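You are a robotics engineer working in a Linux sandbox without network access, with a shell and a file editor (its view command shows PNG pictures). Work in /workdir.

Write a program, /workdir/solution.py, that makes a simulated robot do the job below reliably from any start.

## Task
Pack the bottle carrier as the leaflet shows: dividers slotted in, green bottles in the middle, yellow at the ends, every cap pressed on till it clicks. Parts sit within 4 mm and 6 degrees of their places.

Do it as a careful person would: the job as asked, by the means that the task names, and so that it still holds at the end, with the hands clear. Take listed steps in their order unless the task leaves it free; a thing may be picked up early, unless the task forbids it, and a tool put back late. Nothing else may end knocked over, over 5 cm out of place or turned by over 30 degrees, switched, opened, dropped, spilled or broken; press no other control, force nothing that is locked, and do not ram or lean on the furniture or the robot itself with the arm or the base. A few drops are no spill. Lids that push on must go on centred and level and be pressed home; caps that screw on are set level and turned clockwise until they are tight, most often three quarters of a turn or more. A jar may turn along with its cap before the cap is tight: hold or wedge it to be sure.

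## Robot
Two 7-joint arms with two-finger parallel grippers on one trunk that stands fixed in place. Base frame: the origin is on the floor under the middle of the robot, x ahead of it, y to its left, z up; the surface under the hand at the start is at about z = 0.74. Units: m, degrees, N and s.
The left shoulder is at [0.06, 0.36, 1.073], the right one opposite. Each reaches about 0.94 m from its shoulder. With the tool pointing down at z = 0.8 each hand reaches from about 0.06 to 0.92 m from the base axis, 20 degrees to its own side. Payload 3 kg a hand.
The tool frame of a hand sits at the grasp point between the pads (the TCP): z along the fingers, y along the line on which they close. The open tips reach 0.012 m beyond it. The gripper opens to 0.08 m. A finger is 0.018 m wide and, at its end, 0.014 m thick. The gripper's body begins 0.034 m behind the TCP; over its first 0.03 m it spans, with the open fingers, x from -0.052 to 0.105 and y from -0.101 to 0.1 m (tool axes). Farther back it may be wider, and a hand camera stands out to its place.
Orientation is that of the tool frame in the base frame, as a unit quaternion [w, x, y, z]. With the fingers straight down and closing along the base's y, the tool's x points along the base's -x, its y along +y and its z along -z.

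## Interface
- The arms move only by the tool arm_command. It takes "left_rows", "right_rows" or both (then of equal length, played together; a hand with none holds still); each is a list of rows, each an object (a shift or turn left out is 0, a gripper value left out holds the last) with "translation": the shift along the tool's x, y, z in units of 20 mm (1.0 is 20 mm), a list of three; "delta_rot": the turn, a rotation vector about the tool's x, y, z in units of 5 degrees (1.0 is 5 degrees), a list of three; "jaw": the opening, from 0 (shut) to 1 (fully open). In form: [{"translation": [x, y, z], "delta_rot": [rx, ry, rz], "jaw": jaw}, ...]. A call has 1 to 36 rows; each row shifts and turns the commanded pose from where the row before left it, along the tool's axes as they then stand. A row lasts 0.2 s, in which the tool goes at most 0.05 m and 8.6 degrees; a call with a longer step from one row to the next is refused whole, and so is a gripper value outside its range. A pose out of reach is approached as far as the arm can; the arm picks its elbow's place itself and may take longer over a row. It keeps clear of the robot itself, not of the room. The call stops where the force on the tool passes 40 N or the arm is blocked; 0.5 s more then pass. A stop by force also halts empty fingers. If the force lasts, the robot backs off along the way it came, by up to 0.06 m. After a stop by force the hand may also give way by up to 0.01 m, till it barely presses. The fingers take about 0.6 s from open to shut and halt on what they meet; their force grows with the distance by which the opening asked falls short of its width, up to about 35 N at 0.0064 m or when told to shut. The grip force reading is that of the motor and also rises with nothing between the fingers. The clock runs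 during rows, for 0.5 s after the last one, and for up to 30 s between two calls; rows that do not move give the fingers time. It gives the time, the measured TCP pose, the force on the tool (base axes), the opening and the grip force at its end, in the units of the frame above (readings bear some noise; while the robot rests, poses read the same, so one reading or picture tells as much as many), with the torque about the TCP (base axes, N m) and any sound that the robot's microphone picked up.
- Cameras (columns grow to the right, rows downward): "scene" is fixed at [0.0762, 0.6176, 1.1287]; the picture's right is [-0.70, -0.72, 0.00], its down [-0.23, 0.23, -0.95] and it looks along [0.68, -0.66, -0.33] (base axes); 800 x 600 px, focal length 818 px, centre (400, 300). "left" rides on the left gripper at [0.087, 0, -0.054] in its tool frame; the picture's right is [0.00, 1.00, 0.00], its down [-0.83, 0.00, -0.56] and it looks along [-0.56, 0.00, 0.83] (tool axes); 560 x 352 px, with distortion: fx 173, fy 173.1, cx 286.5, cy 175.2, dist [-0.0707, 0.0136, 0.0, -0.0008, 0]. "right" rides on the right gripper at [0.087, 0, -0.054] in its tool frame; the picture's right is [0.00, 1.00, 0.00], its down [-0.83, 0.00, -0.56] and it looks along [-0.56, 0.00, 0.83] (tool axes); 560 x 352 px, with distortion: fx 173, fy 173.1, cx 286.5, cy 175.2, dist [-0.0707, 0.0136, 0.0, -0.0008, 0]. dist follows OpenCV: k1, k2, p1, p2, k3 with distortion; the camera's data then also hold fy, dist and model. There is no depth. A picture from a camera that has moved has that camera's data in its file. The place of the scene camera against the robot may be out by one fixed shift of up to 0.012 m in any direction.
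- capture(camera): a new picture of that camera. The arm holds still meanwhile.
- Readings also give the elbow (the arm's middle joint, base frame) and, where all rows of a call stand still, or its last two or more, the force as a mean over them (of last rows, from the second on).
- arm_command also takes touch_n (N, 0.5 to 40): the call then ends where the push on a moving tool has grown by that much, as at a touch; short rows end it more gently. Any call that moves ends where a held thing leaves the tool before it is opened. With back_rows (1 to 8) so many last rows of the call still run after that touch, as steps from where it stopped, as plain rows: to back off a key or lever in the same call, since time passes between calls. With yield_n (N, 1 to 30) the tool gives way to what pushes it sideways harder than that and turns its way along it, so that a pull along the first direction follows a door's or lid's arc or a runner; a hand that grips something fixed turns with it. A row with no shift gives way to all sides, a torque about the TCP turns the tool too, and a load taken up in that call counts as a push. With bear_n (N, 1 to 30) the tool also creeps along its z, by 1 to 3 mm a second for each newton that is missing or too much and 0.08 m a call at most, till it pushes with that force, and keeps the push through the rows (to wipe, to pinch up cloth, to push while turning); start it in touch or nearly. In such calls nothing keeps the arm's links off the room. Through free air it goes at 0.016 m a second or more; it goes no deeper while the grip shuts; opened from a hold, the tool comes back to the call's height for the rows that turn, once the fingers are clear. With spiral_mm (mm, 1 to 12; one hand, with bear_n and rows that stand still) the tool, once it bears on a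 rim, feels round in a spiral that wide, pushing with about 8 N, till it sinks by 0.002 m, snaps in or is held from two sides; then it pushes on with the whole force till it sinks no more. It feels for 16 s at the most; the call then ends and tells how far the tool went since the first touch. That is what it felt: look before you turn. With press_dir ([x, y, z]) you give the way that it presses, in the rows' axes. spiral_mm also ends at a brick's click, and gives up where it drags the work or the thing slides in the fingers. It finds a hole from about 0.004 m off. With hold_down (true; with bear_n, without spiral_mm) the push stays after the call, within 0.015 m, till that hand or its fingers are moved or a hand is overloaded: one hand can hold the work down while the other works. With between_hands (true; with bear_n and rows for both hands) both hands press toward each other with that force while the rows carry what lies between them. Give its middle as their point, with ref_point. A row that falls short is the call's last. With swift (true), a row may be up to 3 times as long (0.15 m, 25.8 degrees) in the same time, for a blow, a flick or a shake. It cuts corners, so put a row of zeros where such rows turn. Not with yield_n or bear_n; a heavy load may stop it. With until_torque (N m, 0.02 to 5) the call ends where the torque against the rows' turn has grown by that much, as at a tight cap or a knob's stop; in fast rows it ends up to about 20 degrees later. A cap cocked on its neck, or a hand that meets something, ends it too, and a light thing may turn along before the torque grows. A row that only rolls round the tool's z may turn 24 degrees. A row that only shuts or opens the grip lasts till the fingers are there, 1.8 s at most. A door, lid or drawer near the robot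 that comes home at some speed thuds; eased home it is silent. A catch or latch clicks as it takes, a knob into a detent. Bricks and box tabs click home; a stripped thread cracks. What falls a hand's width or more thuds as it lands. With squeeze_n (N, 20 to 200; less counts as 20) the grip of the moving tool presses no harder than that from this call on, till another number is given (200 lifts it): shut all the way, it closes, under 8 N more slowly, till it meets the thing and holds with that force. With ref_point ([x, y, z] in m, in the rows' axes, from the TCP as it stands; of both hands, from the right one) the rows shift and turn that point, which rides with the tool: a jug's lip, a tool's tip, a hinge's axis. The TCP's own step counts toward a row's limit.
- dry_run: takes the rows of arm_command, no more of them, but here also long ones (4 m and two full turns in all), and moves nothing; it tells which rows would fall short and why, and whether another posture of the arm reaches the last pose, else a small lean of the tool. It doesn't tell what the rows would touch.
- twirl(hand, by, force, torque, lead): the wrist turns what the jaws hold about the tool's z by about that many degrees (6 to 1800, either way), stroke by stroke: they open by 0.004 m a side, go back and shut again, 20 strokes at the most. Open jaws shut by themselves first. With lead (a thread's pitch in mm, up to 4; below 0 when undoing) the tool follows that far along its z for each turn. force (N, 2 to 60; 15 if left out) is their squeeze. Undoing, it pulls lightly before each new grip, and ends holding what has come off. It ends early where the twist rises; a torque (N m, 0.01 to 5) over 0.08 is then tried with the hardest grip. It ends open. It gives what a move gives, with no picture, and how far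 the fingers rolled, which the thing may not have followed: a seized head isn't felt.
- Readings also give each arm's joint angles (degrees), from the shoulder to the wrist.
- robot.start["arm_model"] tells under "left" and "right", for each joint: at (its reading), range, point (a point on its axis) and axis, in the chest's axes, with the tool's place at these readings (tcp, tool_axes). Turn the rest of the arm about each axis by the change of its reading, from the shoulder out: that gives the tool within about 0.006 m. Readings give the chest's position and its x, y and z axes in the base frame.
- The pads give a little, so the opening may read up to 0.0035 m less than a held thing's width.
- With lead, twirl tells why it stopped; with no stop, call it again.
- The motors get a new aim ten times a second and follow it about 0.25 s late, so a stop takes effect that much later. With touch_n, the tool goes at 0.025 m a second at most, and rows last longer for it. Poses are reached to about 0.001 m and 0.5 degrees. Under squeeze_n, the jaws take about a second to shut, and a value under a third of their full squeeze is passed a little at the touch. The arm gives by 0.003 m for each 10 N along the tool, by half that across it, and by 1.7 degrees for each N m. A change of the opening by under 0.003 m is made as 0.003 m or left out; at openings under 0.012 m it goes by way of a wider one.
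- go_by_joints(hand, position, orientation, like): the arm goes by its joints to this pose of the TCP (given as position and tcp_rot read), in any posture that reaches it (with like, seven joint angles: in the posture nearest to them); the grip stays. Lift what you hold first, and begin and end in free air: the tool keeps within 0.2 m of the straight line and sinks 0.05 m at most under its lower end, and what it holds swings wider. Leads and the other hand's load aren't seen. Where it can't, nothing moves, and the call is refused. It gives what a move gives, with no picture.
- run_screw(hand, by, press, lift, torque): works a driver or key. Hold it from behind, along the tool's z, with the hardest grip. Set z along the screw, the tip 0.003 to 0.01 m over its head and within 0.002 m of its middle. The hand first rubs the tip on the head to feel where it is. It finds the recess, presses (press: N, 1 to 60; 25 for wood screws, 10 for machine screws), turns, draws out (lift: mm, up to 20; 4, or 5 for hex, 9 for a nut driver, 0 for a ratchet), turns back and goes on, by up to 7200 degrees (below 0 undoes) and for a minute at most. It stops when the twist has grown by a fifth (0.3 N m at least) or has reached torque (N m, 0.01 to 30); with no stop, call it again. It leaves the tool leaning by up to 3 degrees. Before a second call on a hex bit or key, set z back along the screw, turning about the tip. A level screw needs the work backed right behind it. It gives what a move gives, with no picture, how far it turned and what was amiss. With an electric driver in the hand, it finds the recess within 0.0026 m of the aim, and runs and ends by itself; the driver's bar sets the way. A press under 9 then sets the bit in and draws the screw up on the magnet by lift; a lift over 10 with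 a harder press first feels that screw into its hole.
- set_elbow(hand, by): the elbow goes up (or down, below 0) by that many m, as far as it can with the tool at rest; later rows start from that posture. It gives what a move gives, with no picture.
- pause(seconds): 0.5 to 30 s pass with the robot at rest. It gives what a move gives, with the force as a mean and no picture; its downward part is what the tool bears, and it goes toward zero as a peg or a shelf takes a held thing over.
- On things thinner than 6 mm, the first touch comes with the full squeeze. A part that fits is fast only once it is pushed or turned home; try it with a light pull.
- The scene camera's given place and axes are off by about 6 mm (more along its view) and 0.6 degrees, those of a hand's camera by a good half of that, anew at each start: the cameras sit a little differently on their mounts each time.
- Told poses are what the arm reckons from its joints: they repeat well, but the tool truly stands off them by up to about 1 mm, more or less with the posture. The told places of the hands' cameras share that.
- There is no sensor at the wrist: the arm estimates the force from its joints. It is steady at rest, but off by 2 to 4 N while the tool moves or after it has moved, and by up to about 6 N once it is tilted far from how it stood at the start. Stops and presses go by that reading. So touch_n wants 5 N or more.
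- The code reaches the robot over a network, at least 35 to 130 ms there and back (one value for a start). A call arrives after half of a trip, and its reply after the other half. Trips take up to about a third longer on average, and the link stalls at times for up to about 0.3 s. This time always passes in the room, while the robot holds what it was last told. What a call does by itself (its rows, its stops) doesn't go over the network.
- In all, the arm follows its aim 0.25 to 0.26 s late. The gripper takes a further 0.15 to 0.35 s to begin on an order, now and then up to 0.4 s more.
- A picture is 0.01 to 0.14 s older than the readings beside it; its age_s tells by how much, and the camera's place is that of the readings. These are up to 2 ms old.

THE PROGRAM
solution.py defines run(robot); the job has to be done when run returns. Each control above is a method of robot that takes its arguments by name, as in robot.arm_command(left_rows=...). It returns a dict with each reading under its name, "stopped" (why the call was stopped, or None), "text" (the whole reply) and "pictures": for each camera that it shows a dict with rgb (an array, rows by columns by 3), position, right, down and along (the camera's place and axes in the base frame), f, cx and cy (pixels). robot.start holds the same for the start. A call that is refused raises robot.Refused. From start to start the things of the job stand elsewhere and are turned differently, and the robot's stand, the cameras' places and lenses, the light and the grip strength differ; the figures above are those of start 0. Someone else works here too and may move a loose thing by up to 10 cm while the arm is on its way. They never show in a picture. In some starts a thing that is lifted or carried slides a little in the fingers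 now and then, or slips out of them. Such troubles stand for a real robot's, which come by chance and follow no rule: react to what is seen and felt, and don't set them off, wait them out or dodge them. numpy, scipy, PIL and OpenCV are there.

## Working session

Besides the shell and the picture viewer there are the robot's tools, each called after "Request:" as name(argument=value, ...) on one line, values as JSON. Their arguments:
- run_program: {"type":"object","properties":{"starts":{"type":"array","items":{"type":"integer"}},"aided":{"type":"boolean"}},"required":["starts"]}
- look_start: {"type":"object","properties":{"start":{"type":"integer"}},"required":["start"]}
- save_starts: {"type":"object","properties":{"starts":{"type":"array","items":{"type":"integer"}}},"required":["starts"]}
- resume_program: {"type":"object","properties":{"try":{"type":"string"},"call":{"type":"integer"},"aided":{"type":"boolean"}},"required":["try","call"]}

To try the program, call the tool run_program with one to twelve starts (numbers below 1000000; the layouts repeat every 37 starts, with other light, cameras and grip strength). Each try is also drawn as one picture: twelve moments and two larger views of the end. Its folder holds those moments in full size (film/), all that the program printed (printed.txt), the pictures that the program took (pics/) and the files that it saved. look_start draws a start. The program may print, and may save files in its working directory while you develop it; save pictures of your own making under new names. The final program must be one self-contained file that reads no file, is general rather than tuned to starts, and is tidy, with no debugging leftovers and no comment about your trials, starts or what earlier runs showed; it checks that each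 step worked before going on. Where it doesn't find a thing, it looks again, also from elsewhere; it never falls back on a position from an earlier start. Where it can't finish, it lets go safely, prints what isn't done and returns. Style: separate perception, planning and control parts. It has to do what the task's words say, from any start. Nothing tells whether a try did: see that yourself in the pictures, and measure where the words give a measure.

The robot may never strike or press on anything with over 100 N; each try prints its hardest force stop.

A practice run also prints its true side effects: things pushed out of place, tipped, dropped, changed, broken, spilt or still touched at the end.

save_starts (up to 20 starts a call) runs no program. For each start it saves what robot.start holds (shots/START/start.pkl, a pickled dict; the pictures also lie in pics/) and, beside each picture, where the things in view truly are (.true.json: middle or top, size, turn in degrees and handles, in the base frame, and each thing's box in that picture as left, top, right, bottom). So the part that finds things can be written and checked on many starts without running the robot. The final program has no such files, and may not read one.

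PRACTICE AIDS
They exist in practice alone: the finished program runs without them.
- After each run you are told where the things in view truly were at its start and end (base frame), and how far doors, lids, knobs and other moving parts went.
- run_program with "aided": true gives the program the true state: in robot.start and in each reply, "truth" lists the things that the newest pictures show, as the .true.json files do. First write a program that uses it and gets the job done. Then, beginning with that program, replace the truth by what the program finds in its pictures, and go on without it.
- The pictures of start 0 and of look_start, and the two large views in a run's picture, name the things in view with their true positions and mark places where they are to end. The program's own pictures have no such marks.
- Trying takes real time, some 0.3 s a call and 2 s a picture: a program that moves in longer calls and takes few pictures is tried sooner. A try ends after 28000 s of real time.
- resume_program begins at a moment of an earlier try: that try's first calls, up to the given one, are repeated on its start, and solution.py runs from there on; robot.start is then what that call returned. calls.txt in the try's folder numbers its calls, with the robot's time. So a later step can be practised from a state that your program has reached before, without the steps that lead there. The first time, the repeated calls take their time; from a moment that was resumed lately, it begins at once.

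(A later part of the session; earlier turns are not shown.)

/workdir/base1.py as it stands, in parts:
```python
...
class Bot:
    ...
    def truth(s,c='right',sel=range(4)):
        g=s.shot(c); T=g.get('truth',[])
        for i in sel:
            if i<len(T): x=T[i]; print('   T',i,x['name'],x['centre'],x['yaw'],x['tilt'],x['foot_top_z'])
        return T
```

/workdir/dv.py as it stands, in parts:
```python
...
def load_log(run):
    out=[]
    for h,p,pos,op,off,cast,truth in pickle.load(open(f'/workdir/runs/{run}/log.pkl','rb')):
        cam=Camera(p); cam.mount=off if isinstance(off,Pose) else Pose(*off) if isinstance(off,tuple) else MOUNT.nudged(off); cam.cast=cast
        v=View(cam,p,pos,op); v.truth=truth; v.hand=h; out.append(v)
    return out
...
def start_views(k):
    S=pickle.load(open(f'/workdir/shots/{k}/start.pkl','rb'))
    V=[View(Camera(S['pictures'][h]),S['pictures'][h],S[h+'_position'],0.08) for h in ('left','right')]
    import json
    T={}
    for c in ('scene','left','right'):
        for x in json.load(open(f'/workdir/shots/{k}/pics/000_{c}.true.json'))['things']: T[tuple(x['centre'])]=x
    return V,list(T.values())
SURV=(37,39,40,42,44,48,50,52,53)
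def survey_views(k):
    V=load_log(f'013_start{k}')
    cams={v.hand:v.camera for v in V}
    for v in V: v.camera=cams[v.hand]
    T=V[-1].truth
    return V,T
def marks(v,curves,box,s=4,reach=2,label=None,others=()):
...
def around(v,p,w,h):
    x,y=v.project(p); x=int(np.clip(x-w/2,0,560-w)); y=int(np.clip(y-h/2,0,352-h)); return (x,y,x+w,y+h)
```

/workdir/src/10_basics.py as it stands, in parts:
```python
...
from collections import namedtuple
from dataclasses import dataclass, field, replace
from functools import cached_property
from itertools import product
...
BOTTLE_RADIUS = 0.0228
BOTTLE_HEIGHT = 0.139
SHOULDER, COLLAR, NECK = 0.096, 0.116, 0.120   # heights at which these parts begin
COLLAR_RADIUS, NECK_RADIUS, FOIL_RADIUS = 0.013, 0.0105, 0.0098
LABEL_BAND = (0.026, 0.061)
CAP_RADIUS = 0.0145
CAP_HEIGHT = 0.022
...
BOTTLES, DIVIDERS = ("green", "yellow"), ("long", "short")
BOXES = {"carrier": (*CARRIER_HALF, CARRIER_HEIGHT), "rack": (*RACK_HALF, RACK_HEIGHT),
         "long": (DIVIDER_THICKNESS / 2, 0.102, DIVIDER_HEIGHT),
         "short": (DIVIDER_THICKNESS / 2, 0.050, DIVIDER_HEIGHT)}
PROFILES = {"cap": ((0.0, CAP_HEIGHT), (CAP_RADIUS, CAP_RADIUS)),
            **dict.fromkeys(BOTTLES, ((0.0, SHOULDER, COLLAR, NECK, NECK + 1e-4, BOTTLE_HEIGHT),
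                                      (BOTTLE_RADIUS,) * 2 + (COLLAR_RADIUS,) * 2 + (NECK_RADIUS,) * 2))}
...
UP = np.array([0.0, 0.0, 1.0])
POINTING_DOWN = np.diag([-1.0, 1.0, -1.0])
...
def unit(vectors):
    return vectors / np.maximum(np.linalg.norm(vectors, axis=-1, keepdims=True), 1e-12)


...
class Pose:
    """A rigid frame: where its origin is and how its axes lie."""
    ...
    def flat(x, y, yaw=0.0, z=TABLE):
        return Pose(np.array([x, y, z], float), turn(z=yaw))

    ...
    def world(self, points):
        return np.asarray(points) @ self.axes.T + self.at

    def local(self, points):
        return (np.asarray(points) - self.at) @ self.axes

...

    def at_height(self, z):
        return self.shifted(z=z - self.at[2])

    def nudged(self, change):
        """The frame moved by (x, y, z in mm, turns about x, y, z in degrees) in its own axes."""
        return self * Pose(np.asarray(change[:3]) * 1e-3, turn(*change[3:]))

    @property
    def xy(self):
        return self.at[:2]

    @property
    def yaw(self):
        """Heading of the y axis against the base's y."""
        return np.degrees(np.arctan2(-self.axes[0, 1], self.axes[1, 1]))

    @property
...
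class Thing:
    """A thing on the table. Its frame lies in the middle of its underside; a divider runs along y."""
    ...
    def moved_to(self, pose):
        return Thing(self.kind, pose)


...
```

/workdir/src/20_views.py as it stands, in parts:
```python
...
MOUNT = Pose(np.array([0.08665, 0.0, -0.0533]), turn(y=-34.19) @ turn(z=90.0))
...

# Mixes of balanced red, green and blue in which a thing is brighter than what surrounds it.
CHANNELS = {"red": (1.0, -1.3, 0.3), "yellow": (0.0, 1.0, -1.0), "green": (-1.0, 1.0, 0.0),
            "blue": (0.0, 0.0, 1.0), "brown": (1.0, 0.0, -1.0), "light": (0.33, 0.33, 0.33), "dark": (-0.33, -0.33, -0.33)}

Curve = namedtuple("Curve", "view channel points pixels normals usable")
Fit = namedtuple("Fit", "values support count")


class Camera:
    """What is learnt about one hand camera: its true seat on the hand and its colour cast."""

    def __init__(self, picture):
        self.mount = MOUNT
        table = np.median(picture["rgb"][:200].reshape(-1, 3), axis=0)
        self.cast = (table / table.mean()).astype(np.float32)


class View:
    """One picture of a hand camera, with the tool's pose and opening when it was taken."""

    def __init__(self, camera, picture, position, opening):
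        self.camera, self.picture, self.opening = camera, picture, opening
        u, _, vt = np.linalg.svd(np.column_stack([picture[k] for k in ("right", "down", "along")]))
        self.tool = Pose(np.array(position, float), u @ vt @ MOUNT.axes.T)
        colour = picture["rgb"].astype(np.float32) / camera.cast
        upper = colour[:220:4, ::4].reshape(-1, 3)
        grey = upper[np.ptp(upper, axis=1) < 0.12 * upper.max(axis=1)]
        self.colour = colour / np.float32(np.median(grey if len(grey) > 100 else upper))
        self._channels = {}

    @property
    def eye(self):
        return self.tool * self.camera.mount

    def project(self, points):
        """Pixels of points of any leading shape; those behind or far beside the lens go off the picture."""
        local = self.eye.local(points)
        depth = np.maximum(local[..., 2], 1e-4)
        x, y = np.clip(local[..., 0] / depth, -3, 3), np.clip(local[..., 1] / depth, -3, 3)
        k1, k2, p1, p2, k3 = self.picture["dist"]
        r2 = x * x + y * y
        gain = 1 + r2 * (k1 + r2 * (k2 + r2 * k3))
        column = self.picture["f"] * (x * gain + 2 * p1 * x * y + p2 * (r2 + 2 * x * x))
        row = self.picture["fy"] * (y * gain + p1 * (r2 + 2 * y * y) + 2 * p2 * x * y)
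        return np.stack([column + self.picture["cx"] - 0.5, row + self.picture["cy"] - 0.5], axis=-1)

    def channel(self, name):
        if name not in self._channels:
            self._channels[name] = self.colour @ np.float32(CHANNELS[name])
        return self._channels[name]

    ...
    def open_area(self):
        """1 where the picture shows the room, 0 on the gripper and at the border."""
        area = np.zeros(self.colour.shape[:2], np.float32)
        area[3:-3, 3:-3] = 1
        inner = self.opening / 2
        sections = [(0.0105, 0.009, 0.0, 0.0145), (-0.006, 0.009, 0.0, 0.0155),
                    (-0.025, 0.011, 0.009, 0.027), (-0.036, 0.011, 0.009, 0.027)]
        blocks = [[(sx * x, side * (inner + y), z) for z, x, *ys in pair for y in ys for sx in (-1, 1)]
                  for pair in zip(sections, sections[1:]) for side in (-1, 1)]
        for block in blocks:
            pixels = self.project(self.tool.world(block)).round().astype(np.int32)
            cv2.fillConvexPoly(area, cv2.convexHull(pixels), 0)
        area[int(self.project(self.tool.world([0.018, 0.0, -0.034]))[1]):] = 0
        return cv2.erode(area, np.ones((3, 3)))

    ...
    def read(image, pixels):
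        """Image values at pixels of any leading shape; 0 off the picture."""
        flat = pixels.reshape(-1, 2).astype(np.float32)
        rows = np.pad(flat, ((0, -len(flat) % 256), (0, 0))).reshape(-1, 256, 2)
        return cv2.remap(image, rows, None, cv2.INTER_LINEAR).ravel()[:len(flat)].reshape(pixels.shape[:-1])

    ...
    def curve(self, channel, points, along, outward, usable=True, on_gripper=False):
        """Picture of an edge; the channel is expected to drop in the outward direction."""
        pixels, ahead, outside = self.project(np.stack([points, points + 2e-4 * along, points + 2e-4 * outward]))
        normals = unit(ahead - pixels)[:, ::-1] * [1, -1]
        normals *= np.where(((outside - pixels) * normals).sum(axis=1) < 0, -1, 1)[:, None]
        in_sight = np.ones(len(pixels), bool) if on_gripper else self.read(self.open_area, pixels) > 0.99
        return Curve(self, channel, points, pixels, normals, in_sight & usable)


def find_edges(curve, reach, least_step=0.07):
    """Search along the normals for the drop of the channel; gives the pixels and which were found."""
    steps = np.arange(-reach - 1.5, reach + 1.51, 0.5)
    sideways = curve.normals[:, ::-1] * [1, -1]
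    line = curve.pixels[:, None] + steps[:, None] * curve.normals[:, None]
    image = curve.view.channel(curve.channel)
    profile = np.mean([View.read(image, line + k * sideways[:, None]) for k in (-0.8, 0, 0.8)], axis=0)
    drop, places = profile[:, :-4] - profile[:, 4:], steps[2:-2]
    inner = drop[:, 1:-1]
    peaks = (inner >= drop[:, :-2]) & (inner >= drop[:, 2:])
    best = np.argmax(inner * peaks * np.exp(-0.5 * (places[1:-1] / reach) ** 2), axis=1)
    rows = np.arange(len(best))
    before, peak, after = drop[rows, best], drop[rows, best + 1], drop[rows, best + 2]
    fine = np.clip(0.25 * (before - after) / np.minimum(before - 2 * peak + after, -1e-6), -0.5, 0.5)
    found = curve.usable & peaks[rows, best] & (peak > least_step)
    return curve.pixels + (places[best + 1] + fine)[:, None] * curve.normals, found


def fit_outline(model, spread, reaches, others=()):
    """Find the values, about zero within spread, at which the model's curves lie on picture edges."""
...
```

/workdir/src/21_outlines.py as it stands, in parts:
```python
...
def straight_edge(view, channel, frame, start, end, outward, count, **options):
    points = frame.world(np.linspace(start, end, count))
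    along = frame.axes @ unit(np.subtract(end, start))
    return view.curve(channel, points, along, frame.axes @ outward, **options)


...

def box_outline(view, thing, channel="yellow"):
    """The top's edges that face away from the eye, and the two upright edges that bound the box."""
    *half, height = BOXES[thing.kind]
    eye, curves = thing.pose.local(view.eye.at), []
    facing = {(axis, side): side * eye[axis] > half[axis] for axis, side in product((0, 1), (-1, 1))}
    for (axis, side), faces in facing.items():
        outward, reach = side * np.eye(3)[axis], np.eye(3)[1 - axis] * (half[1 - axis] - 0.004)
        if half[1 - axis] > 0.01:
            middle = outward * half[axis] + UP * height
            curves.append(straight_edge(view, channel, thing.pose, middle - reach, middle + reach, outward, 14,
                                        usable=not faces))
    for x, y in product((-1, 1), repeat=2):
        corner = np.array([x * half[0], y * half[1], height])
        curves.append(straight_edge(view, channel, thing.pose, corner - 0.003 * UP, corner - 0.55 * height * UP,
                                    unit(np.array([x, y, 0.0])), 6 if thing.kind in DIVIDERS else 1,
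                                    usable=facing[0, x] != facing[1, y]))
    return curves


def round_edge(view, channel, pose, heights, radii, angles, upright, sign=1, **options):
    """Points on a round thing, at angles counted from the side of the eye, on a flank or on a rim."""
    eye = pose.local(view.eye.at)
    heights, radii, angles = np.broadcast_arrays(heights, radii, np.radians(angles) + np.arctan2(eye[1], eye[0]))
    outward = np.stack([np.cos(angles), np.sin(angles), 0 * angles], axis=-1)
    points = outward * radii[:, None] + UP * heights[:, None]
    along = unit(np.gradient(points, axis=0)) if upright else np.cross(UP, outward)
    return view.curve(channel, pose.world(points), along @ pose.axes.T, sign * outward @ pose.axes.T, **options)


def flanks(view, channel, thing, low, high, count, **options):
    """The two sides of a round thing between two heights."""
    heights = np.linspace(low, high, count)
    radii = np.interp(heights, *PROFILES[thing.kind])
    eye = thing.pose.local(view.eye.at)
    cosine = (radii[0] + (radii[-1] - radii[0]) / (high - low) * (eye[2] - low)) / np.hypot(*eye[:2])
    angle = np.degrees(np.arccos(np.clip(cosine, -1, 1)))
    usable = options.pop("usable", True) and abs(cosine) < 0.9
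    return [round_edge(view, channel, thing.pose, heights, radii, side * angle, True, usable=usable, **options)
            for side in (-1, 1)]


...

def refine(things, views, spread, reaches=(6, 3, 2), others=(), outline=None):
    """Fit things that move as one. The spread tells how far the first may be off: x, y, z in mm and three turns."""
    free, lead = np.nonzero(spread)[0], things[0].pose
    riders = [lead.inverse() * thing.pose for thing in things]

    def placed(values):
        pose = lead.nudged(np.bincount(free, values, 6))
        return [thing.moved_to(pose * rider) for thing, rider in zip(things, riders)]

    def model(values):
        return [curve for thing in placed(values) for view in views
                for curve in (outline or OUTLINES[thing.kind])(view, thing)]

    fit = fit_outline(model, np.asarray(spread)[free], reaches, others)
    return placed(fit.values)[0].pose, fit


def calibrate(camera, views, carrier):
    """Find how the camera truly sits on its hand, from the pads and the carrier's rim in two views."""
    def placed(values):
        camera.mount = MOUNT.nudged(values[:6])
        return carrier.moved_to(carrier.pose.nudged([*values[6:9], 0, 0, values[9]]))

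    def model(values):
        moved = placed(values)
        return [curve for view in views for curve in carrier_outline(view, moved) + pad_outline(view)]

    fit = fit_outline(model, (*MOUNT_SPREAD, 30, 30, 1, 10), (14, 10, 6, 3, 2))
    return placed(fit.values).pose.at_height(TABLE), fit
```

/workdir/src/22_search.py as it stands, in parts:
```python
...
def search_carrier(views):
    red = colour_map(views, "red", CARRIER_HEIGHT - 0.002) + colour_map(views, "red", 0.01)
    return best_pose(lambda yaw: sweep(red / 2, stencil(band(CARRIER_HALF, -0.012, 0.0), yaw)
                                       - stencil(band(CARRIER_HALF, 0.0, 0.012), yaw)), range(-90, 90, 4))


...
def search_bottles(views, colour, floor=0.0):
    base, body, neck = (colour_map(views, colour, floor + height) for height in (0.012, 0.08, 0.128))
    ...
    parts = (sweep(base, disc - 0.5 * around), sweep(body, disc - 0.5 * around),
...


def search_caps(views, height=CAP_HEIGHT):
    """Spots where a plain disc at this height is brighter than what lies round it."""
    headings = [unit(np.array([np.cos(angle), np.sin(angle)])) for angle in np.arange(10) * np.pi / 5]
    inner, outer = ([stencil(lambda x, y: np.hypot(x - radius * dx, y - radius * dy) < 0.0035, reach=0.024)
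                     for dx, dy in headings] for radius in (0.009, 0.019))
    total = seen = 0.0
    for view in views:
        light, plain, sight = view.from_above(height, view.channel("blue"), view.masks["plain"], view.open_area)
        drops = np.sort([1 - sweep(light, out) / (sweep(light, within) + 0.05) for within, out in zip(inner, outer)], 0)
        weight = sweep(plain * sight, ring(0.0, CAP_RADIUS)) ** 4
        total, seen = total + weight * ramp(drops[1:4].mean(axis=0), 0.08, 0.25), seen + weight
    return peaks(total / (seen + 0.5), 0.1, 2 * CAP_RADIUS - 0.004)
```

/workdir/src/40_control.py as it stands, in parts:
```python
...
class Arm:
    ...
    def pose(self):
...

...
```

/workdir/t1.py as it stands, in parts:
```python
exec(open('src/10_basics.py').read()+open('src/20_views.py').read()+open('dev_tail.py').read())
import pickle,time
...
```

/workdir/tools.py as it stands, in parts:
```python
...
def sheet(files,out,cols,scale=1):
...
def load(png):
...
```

View /workdir/tmp/a.png

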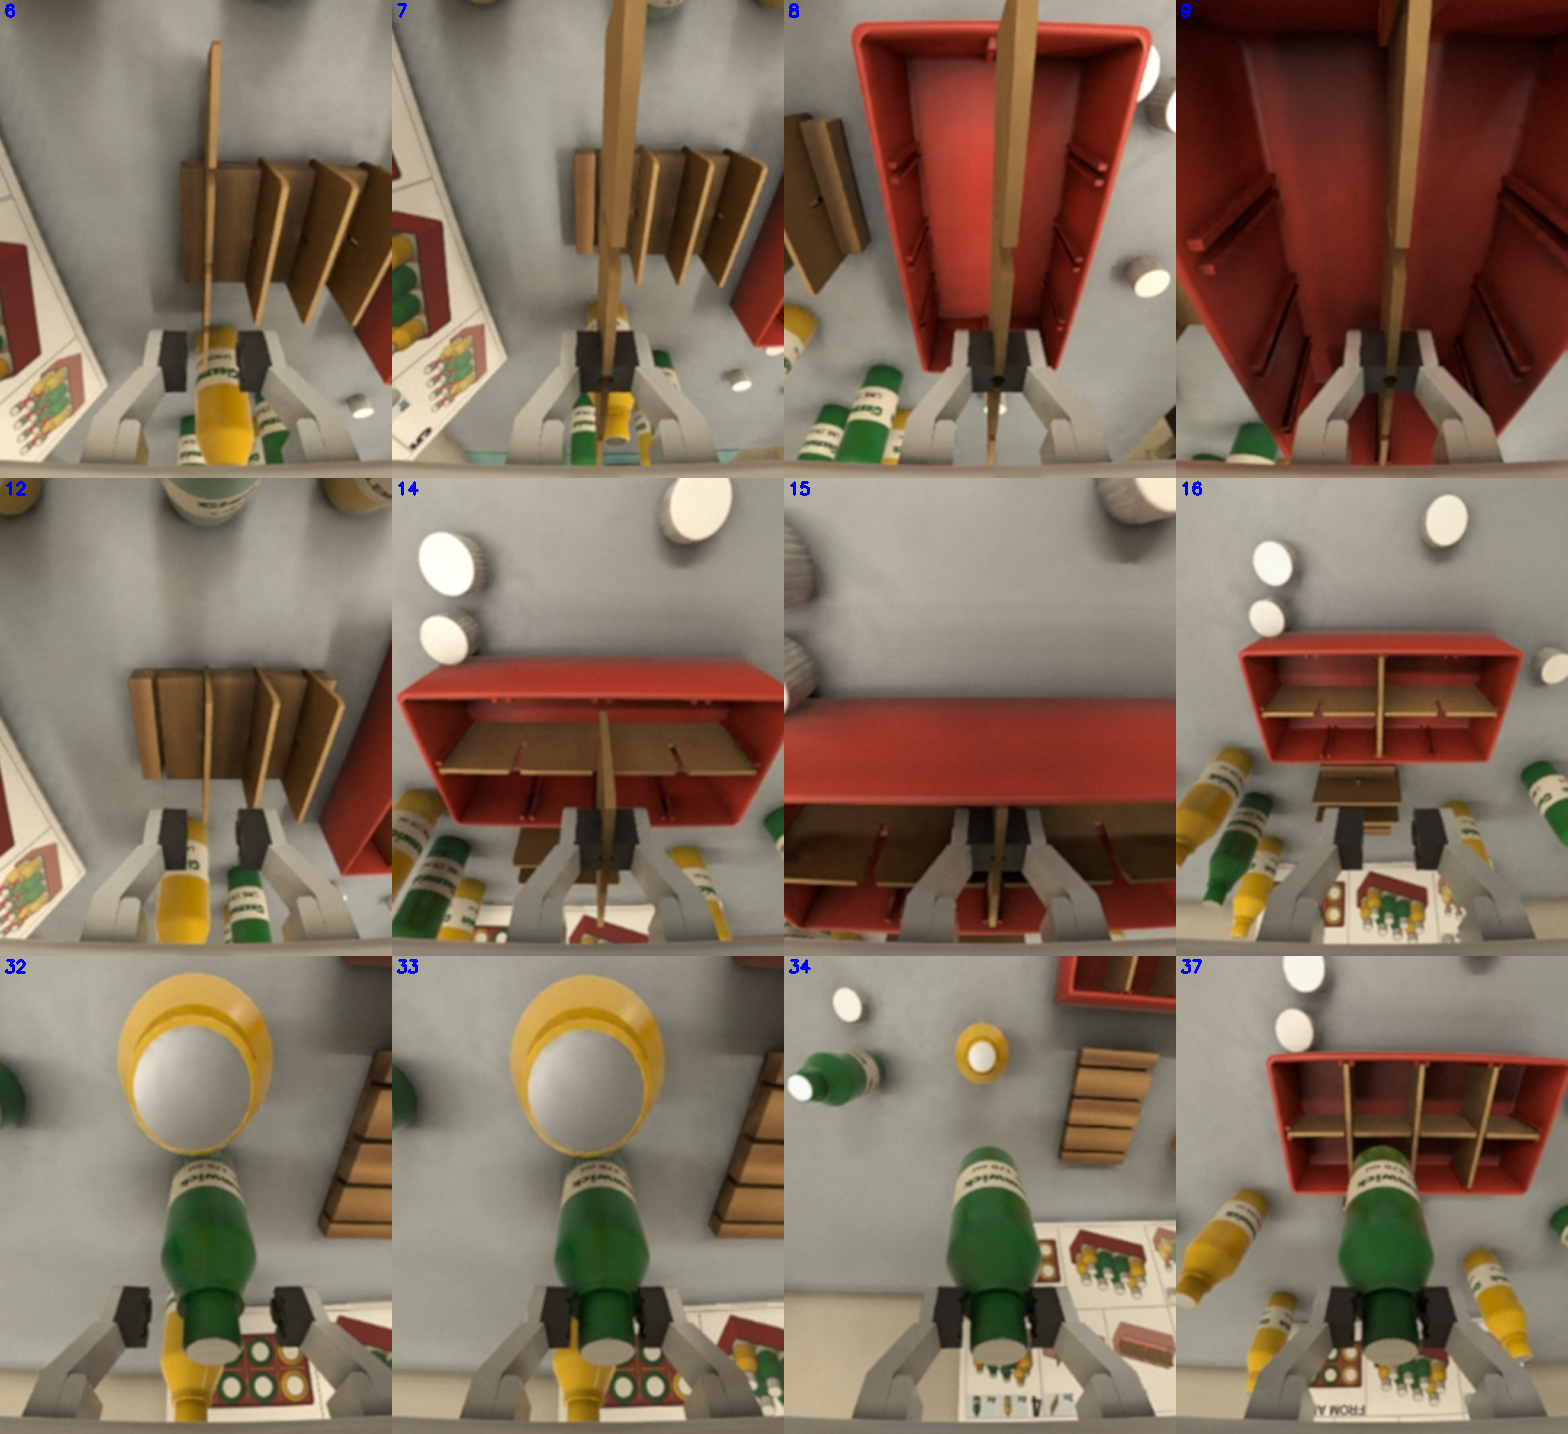

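```bash
cd /workdir; python3 - <<'EOF'
s=open('src/20_views.py').read()
a=s.index('# Mixes of balanced'); b=s.index('Curve = named')
s=s[:a]+'''# Mixes of balanced red, green and blue in which a thing is brighter than what surrounds it.
CHANNELS = {"red": (1.0, -1.3, 0.3), "yellow": (0.0, 1.0, -1.0), "green": (-1.0, 1.0, 0.0),
            "brown": (0.0, 1.3, -1.5), "white": (0.0, 0.0, 1.0), "tinted": (0.0, 0.0, -1.0),
            "dark": (-0.33, -0.33, -0.33)}

'''+s[b:]
a=s.index('class Camera:'); b=s.index('    @property\n    def eye')
s=s[:a]+'''class Camera:
    """What is learnt about a camera: its true seat on its mount, and its colour cast."""

    def __init__(self, picture, on_hand=True):
        self.on_hand = on_hand
        self.told_mount = self.mount = MOUNT if on_hand else Pose(np.zeros(3))
        table = np.median(self.table_part(picture["rgb"]), axis=0)
        self.cast = (table / table.mean()).astype(np.float32)

    def table_part(self, image):
        """Pixels of the part of a picture that mostly shows the table top."""
        return (image[:210:3, ::3] if self.on_hand else image[330:520:3, 150:650:3]).reshape(-1, 3)


class View:
    """One picture; for a hand camera with the tool's place and opening when it was taken."""

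    def __init__(self, camera, picture, position=None, opening=0.0):
        self.camera, self.picture, self.opening = camera, picture, opening
        u, _, vt = np.linalg.svd(np.column_stack([picture[k] for k in ("right", "down", "along")]))
        self.tool = Pose(np.array(position if camera.on_hand else picture["position"], float),
                         u @ vt @ camera.told_mount.axes.T)
        colour = picture["rgb"].astype(np.float32) / camera.cast
        table = camera.table_part(colour)
        grey = table[np.ptp(table, axis=1) < 0.12 * table.max(axis=1)]
        self.colour = colour / np.float32(np.median(grey if len(grey) > 100 else table))
        self._channels = {}

'''+s[b:]
s=s.replace('self.picture["dist"]','self.picture.get("dist", np.zeros(5))').replace('row = self.picture["fy"] * (y','row = self.picture.get("fy", self.picture["f"]) * (y')
s=s.replace('''        area[3:-3, 3:-3] = 1
''','''        area[3:-3, 3:-3] = 1
        if not self.camera.on_hand:
            return area
''')
s=s.replace('''    def channel(self, name):
        if name''','''    def channel(self, name):
        if name''')
s=s.replace('''    image = curve.view.channel(curve.channel)
    profile = np.mean([View.read(image, line + k * sideways[:, None]) for k in (-0.8, 0, 0.8)], axis=0)
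    drop, places = profile[:, :-4] - profile[:, 4:], steps[2:-2]
''','''    image = curve.view.channel(curve.channel or "white")
    profile = np.mean([View.read(image, line + k * sideways[:, None]) for k in (-0.8, 0, 0.8)], axis=0)
    drop, places = profile[:, :-4] - profile[:, 4:], steps[2:-2]
    if curve.channel is None:
        drop = np.abs(drop)
''')
s=s.replace('"""Picture of an edge; the channel is expected to drop in the outward direction."""','"""Picture of an edge, across which the channel drops outward; with no channel, any step will do."""')
open('src/20_views.py','w').write(s)

s=open('src/21_outlines.py').read()
a=s.index('def box_outline'); b=s.index('def round_edge')
s=s[:a]+'''def box_outline(view, thing, whole=False):
    """The edges that bound a box against what lies behind it; of the upright ones the upper part, unless whole."""
    *half, height = BOXES[thing.kind]
    eye, curves = thing.pose.local(view.eye.at), []
    facing = {(axis, side): side * eye[axis] > half[axis] for axis, side in product((0, 1), (-1, 1))}
    for (axis, side), faces in facing.items():
        outward, reach = side * np.eye(3)[axis], np.eye(3)[1 - axis] * (half[1 - axis] - 0.004)
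        if half[1 - axis] > 0.01:
            top, foot = outward * half[axis] + UP * height, outward * half[axis]
            curves.append(straight_edge(view, "brown", thing.pose, top - reach, top + reach, outward, 14,
                                        usable=not faces))
            if whole:
                curves.append(straight_edge(view, "brown", thing.pose, foot - reach, foot + reach, -UP, 14,
                                            usable=faces))
    for x, y in product((-1, 1), repeat=2):
        top, foot = (np.array([x * half[0], y * half[1], share * height]) for share in (0.94, 0.06 if whole else 0.45))
        curves.append(straight_edge(view, "brown", thing.pose, top, foot, unit(np.array([x, y, 0.0])),
                                    10 if whole else 6, usable=facing[0, x] != facing[1, y]))
    return curves


'''+s[b:]
a=s.index('def flanks'); b=s.index('def refine')
s=s[:a]+'''def flanks(view, channel, thing, low, high, count, usable=True, **options):
    """The two sides of a round thing between two heights."""
    heights = np.linspace(low, high, count)
    radii = np.interp(heights, *PROFILES[thing.kind])
    eye = thing.pose.local(view.eye.at)
    cosine = (radii[0] + (radii[-1] - radii[0]) / (high - low) * (eye[2] - low)) / max(np.hypot(*eye[:2]), 1e-6)
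    angle = np.degrees(np.arccos(np.clip(cosine, -1, 1)))
    return [round_edge(view, channel, thing.pose, heights, radii, side * angle, True,
                       usable=usable and abs(cosine) < 0.9, **options) for side in (-1, 1)]


def foil_outline(view, bottle, **options):
    return [round_edge(view, "white", bottle.pose, BOTTLE_HEIGHT, FOIL_RADIUS, np.linspace(-120, 120, 17), False,
                       **options)]


def bottle_outline(view, bottle, **options):
    return [*foil_outline(view, bottle, **options),
            *flanks(view, "tinted", bottle, LABEL_BAND[1] + 0.008, SHOULDER - 0.003, 5, **options)]


def held_bottle_outline(view, bottle):
    arc = np.linspace(-50, 50, 9)
    return [*bottle_outline(view, bottle, on_gripper=True),
            *flanks(view, bottle.kind, bottle, SHOULDER + 0.003, COLLAR - 0.004, 4),
            round_edge(view, bottle.kind, bottle.pose, 0.001, BOTTLE_RADIUS - 0.0003, arc, False),
            round_edge(view, "tinted", bottle.pose, LABEL_BAND[1], BOTTLE_RADIUS, arc, False)]


def cap_outline(view, cap):
    return [round_edge(view, "white", cap.pose, CAP_HEIGHT, CAP_RADIUS - 0.0004, np.arange(0, 360, 20), False)]


def held_cap_outline(view, cap):
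    return [round_edge(view, None, cap.pose, 0.0, CAP_RADIUS, np.linspace(-55, 55, 13), False, on_gripper=True),
            round_edge(view, None, cap.pose, CAP_HEIGHT, CAP_RADIUS, np.linspace(105, 255, 15), False, on_gripper=True),
            *flanks(view, "white", cap, 0.008, CAP_HEIGHT - 0.003, 5, on_gripper=True)]


OUTLINES = {"carrier": carrier_outline, "cap": cap_outline, **dict.fromkeys(BOTTLES, bottle_outline),
            **dict.fromkeys(("rack", *DIVIDERS), box_outline)}
HELD_OUTLINES = {"cap": held_cap_outline, **dict.fromkeys(BOTTLES, held_bottle_outline),
                 **dict.fromkeys(DIVIDERS, partial(box_outline, whole=True))}


'''+s[b:]
s=s.replace('def calibrate(camera','def calibrate_hand_camera(camera')
s+='''def calibrate_fixed_camera(view, things):
    """Find how the scene camera truly stands, from things whose places the hand cameras have measured."""
    def model(values):
        view.camera.mount = view.camera.told_mount.nudged(values)
        return [curve for thing in things for curve in OUTLINES[thing.kind](view, thing)]

    def attempt(start):
        fit = fit_outline(lambda values: model(start + values), (8, 8, 10, 0.6, 0.6, 0.6), (10, 6, 3, 2))
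        return fit._replace(values=start + fit.values)

    best = max((attempt(np.array([x, y, 0, 0, 0, 0])) for x, y in product((-12, 0, 12), repeat=2)),
               key=lambda fit: fit.count)
    model(best.values)
    return best


'''
open('src/21_outlines.py','w').write(s)
s=open('src/22_search.py').read().replace('view.channel("blue")','view.channel("white")')
open('src/22_search.py','w').write(s)
s=open('src/10_basics.py').read().replace('from functools import cached_property','from functools import cached_property, lru_cache, partial').replace('dataclass, field, replace','dataclass, field')
open('src/10_basics.py','w').write(s)
EOF
cat > t5.py <<'EOF'
exec(open('dv.py').read())
ims=[]
for k in SURV:
    V,T=survey_views(k); T=start_views(k-37)[1]; t=time.time()
    import json
    f=sorted(glob.glob(f'runs/013_start{k}/pics/*scene.png'))[0]; p=json.load(open(f[:-4]+'.json')); p['rgb']=cv2.imread(f)[...,::-1]
    v=View(Camera(p,False),p)
    c,s=search_carrier(V); car=Thing('carrier',c); car.pose,f=refine([car],[V[2],V[3],V[7],V[8]],(10,10,0,0,0,5))
    B=[np.array(x['centre'][:2]) for x in T if 'refill' in x['name']]
    bs=[Thing(col,Pose.flat(*min(B,key=lambda b:np.linalg.norm(b-p.xy)))) for col in BOTTLES for p,s in search_bottles(V,col)[:4]]
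    caps=[Thing('cap',Pose.flat(*x['centre'][:2])) for x in T if 'cap' in x['name']]
    f=calibrate_fixed_camera(v,[car]+bs+caps); print(k,f,time.time()-t)
    if k in (37,44,53,42): ims.append(marks(v,[c for t in [car]+bs+caps for c in OUTLINES[t.kind](v,t)],around(v,car.middle,560,330) if 0 else (100,130,700,480),1.3))
sheet(ims,'tmp/a.png',2)
EOF
python3 t5.py
```

```text
37 Fit(values=array([ 6.02,  1.13, -5.33, -0.15,  0.69,  0.12]), support=0.803680981595092, count=262) 2.325214147567749
39 Fit(values=array([ 2.57, -6.1 , 11.76, -0.48,  0.4 , -0.36]), support=0.7852760736196319, count=256) 2.251405954360962
40 Fit(values=array([14.56,  1.13,  0.36,  0.22,  0.27, -0.29]), support=0.7760736196319018, count=253) 2.229759931564331
42 Fit(values=array([-0.13, -2.13,  7.27,  0.03, -0.42,  0.54]), support=0.6809815950920245, count=222) 2.3228158950805664
44 Fit(values=array([ -3.37,  -2.94, -10.69,   0.11,   0.08,  -0.43]), support=0.7208588957055214, count=235) 2.3222463130950928
48 Fit(values=array([-4.18, -0.1 , -6.08,  0.51,  0.17,  0.37]), support=0.7607361963190185, count=248) 2.309173583984375
50 Fit(values=array([ 1.56,  1.38, -6.64, -0.23, -0.08, -0.5 ]), support=0.754601226993865, count=246) 2.3114125728607178
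52 Fit(values=array([ -7.31,   4.36, -17.3 ,   0.58,   0.09,   0.4 ]), support=0.8343558282208589, count=272) 2.327641725540161
53 Fit(values=array([-6.72, -2.5 ,  3.97,  0.68,  0.08,  0.2 ]), support=0.7269938650306749, count=237) 2.308952808380127
```

View /workdir/tmp/a.png

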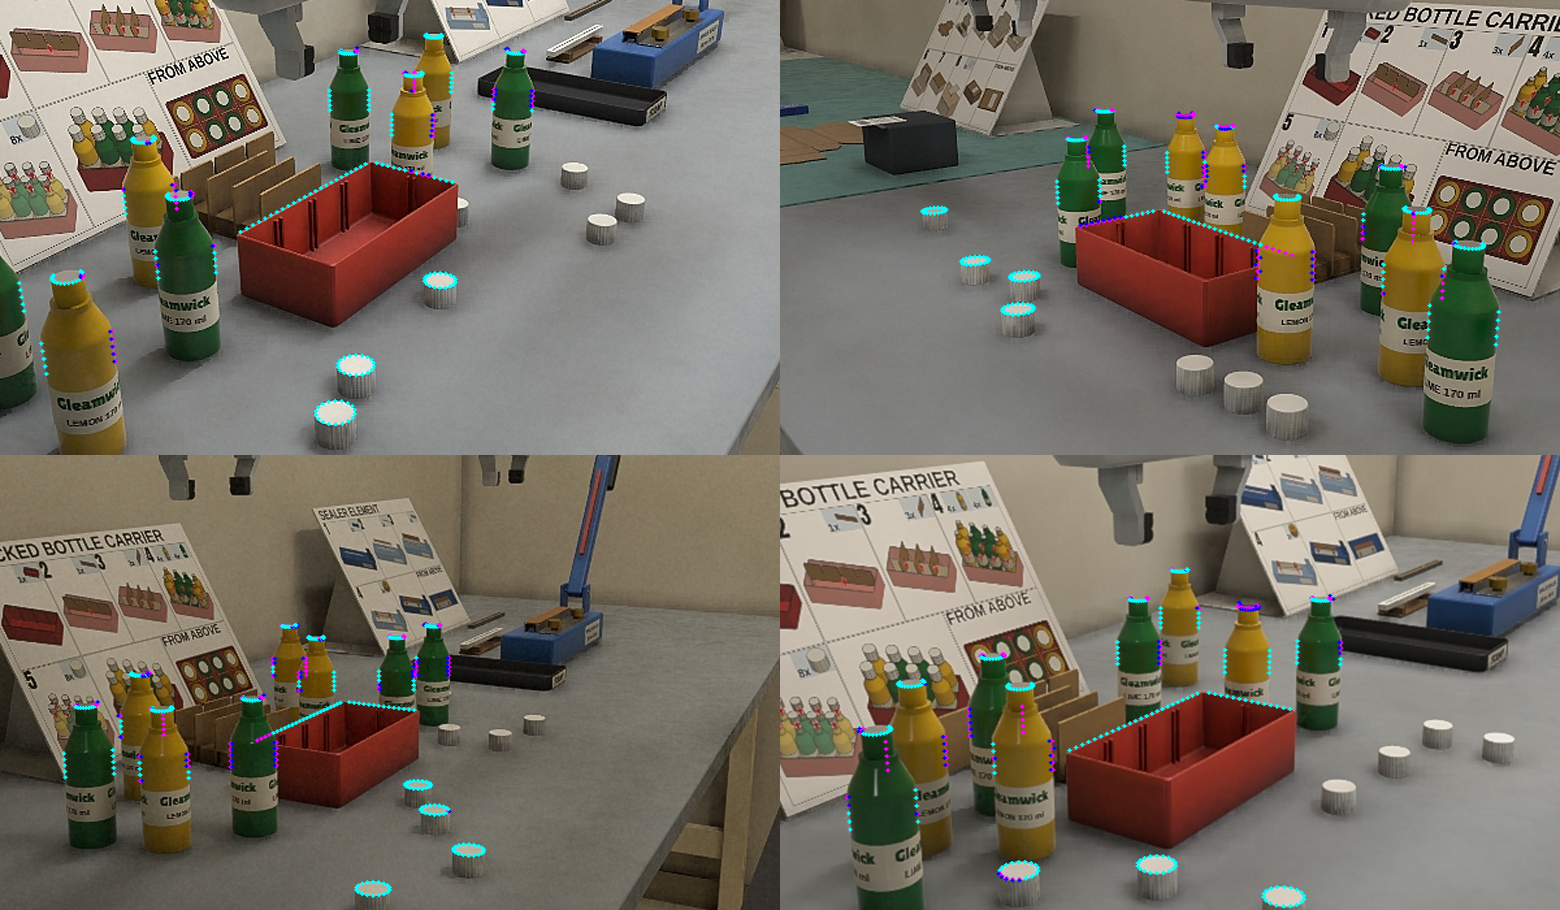

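```bash
cd /workdir; cat > t6.py <<'EOF'
exec(open('dv.py').read())
V=load_log('012_start1')
for v in V: v.camera.mount=MOUNT.nudged([-5.51,0.01,0.84,0.22,-0.11,0])
ims=[]
for i in (4,5,7,8,9,13,15,19,23):
    v=V[i]; held=Pose(np.array([0,0,0.015]),POINTING_DOWN)
    cap=Thing('cap',v.tool*held)
    p,f=refine([cap],[v],(3,0.3,3,0,6,0),(6,3,2),outline=held_cap_outline)
    p2,f2=refine([cap],[v],(3,0.3,0,0,0,0),(6,3,2),outline=held_cap_outline)
    print(i,f.values,'%.2f'%f.support,f2.values,'%.2f'%f2.support,v.truth[12]['centre'],v.tool.at*1e3)
    if i in (4,5,8): ims.append(marks(v,held_cap_outline(v,cap.moved_to(p)),(240,190,350,290),4.5))
for i in (0,7,12,len(V)-8):
    v=V[i]
    for j in (8,9,10):
        t=v.truth[j]; b=Thing('green',Pose.flat(*t['centre'][:2],0,0.744))
        p,f=refine([b],[v],(5,5,0,0,0,0),(6,3,2),outline=foil_outline); print(i,j,f.values,'%.2f'%f.support,f.count,end=' | ')
        if (i,j) in ((0,9),(0,10),(7,10)): ims.append(marks(v,foil_outline(v,b.moved_to(p)),around(v,p.world([0,0,0.139]),110,100),4.5))
    print()
sheet(ims,'tmp/a.png',3)
EOF
python3 t6.py
```

```text
4 [ 0.78  0.16 -1.24  2.35] 0.68 [-0.05  0.14] 0.45 [0.418, 0.046, 0.751] [418.2  46.  755. ]
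5 [-0.69  0.27 -0.3   1.8 ] 0.74 [-0.64  0.2 ] 0.66 [0.418, 0.046, 0.947] [417.7  45.5 951.2]
7 [ 1.09  0.26 -1.2  -0.44] 0.79 [-0.27  0.19] 0.63 [0.579, -0.031, 0.911] [579.9 -31.2 915. ]
8 [ 0.95  0.29 -1.49  0.63] 0.84 [-0.49  0.24] 0.63 [0.58, -0.031, 0.897] [580.3 -30.7 901.1]
9 [ 0.85  0.28 -1.44  0.69] 0.84 [-0.52  0.27] 0.63 [0.58, -0.03, 0.894] [580.5 -30.4 898.2]
13 [ 0.91  0.23 -1.48  0.74] 0.79 [-0.48  0.24] 0.66 [0.579, -0.033, 0.897] [578.9 -32.7 901.4]
15 [ 0.16  0.25 -0.97  1.02] 0.82 [-0.62  0.16] 0.58 [0.578, -0.032, 0.881] [578.6 -32.9 885.2]
19 [ 0.44  0.23 -1.22  1.39] 0.89 [-0.53  0.19] 0.61 [0.578, -0.031, 0.893] [577.8 -30.8 896.8]
23 [ 0.59  0.24 -1.31  1.09] 0.82 [-0.53  0.22] 0.66 [0.579, -0.029, 0.897] [578.8 -28.7 901.1]
0 8 [0.5  0.11] 1.00 17 | 0 9 [ 0.77 -0.48] 0.64 9 | 0 10 [1.01 0.2 ] 1.00 17 | 
7 8 [0.33 0.33] 0.53 9 | 7 9 [0.89 0.16] 0.76 13 | 7 10 [0.97 0.74] 0.82 14 | 
12 8 [0.01 0.35] 0.53 9 | 12 9 [ 0.33 -0.25] 0.65 11 | 12 10 [0.76 0.32] 0.65 11 | 
40 8 [0.1  0.47] 0.47 8 | 40 9 [-1.52 -3.1 ] 0.18 3 | 40 10 [0.73 0.25] 0.76 13 | 
```

View /workdir/tmp/a.png

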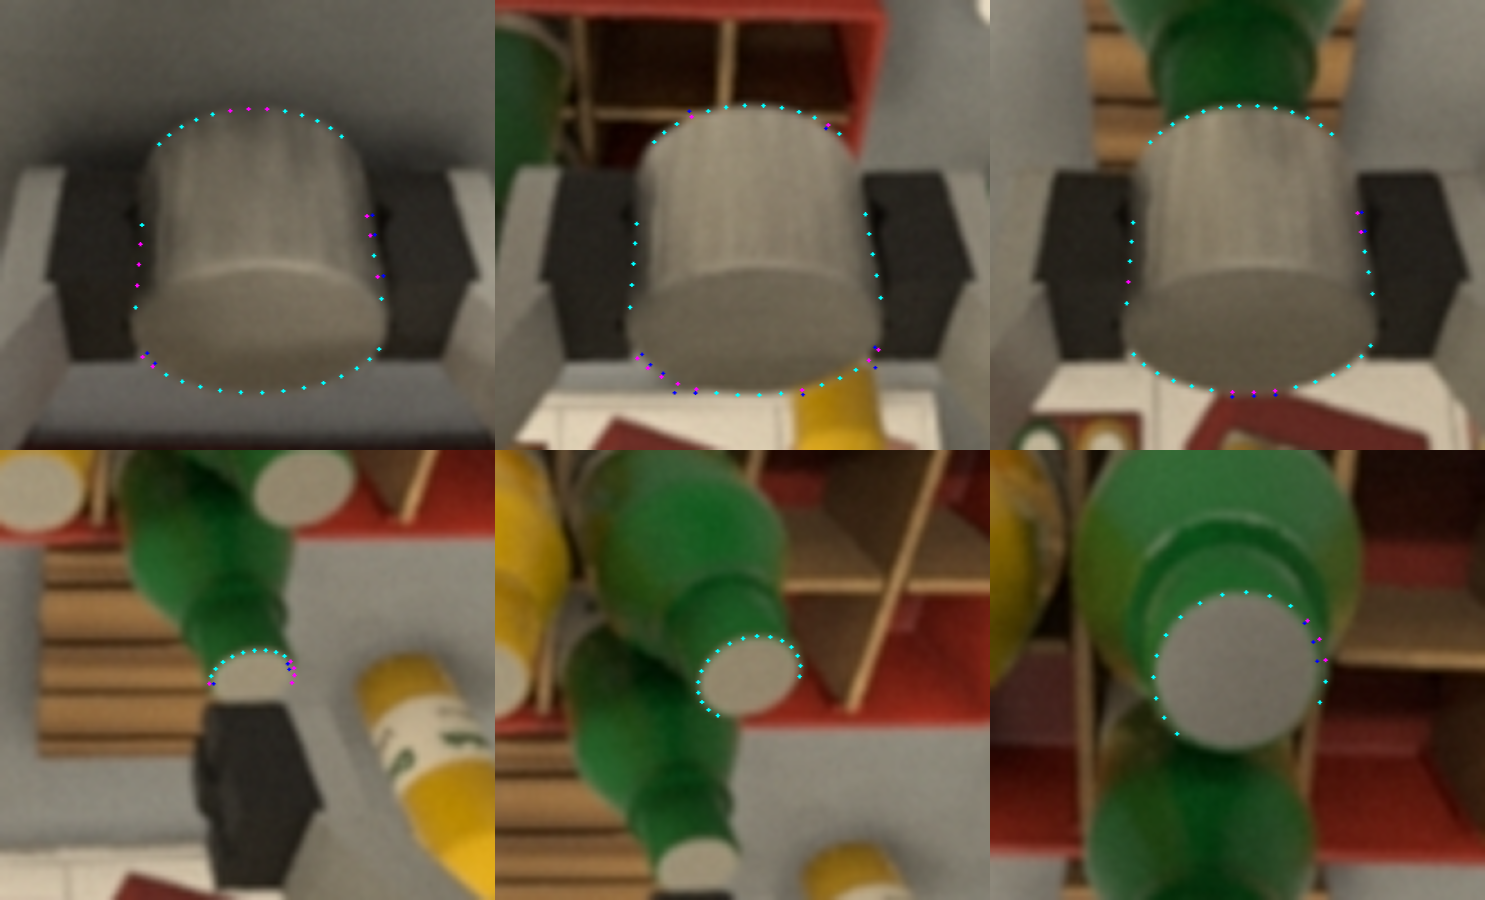

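```bash
cd /workdir; cat > t6.py <<'EOF'
exec(open('dv.py').read())
V=load_log('012_start1')
for v in V: v.camera.mount=MOUNT.nudged([-5.51,0.01,0.84,0.22,-0.11,0])
for i in (7,8,13,15,0):
  for j in (8,10):
    v=V[i]; t=v.truth[j]; P=Pose.flat(*t['centre'][:2],0,0.744)
    f=fit_outline(lambda x:[round_edge(v,'white',P.nudged([x[0],x[1],0,0,0,0]),BOTTLE_HEIGHT,0.0098+x[2]*1e-3,np.arange(0,360,12),False)],(3,3,2),(4,2,2)); print(i,j,f)
for i in (7,8,9,13,15,19,23):
    v=V[i]; P=v.tool*Pose(np.array([0,0,0.015]),POINTING_DOWN)
    out=[]
    for z,an in ((0,np.linspace(-55,55,13)),(0.022,np.linspace(105,255,15)),(0.022,np.linspace(-70,70,15))):
        f=fit_outline(lambda x:[round_edge(v,None,P.nudged([0,x[0],0,0,0,0]),z,0.0145+x[1]*1e-3,an,False,on_gripper=True)],(1,2),(3,2,2)); out.append(f'{f.values} {f.support:.2f}')
    f=fit_outline(lambda x:[round_edge(v,None,P.nudged([x[2],x[0],0,0,0,0]),0.022,0.0145+x[1]*1e-3,np.r_[np.linspace(-70,70,15),np.linspace(105,255,15)],False,on_gripper=True)],(1,2,2),(3,2,2)); out.append(f'{f.values} {f.support:.2f}')
    print(i,out)
EOF
python3 t6.py
```

```text
7 8 Fit(values=array([-0.09,  0.81, -0.56]), support=1.0, count=30)
7 10 Fit(values=array([ 0.48,  0.35, -0.51]), support=0.9666666666666667, count=29)
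8 8 Fit(values=array([-0.35,  0.78, -0.62]), support=1.0, count=30)
8 10 Fit(values=array([ 0.26,  0.27, -0.51]), support=0.9, count=27)
13 8 Fit(values=array([-0.37,  0.75, -0.62]), support=1.0, count=30)
13 10 Fit(values=array([ 0.29,  0.34, -0.48]), support=0.8333333333333334, count=25)
15 8 Fit(values=array([-0.44,  0.73, -0.63]), support=0.8666666666666667, count=26)
15 10 Fit(values=array([ 0.06,  0.04, -0.62]), support=0.8333333333333334, count=25)
0 8 Fit(values=array([ 0.13,  0.31, -0.31]), support=0.9, count=27)
0 10 Fit(values=array([ 0.55,  0.04, -0.39]), support=1.0, count=30)
7 ['[-0.07  0.13] 1.00', '[ 0.1  -1.35] 0.80', '[-0.08  0.17] 0.73', '[ 0.32 -0.69 -0.93] 0.80']
8 ['[0.01 0.24] 1.00', '[ 0.01 -1.53] 0.87', '[-0.03  0.15] 0.67', '[ 0.23 -0.82 -1.09] 0.80']
9 ['[0.07 0.34] 1.00', '[-0.02 -1.56] 0.87', '[-0.1   0.12] 0.60', '[ 0.13 -0.89 -1.11] 0.67']
13 ['[0.04 0.28] 1.00', '[ 0.02 -1.53] 0.87', '[-0.05  0.11] 0.67', '[ 0.21 -0.85 -1.04] 0.77']
15 ['[0.06 0.47] 0.85', '[-0.01 -1.76] 0.67', '[-0.17  0.24] 0.60', '[-0.26 -0.39 -1.32] 0.47']
19 ['[0.16 0.37] 0.92', '[-0.02 -1.55] 0.93', '[-0.13  0.13] 0.67', '[ 0.12 -0.86 -1.15] 0.70']
23 ['[0.1  0.35] 0.92', '[-0.01 -1.56] 0.93', '[-0.07  0.14] 0.60', '[ 0.19 -0.86 -1.12] 0.73']
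```

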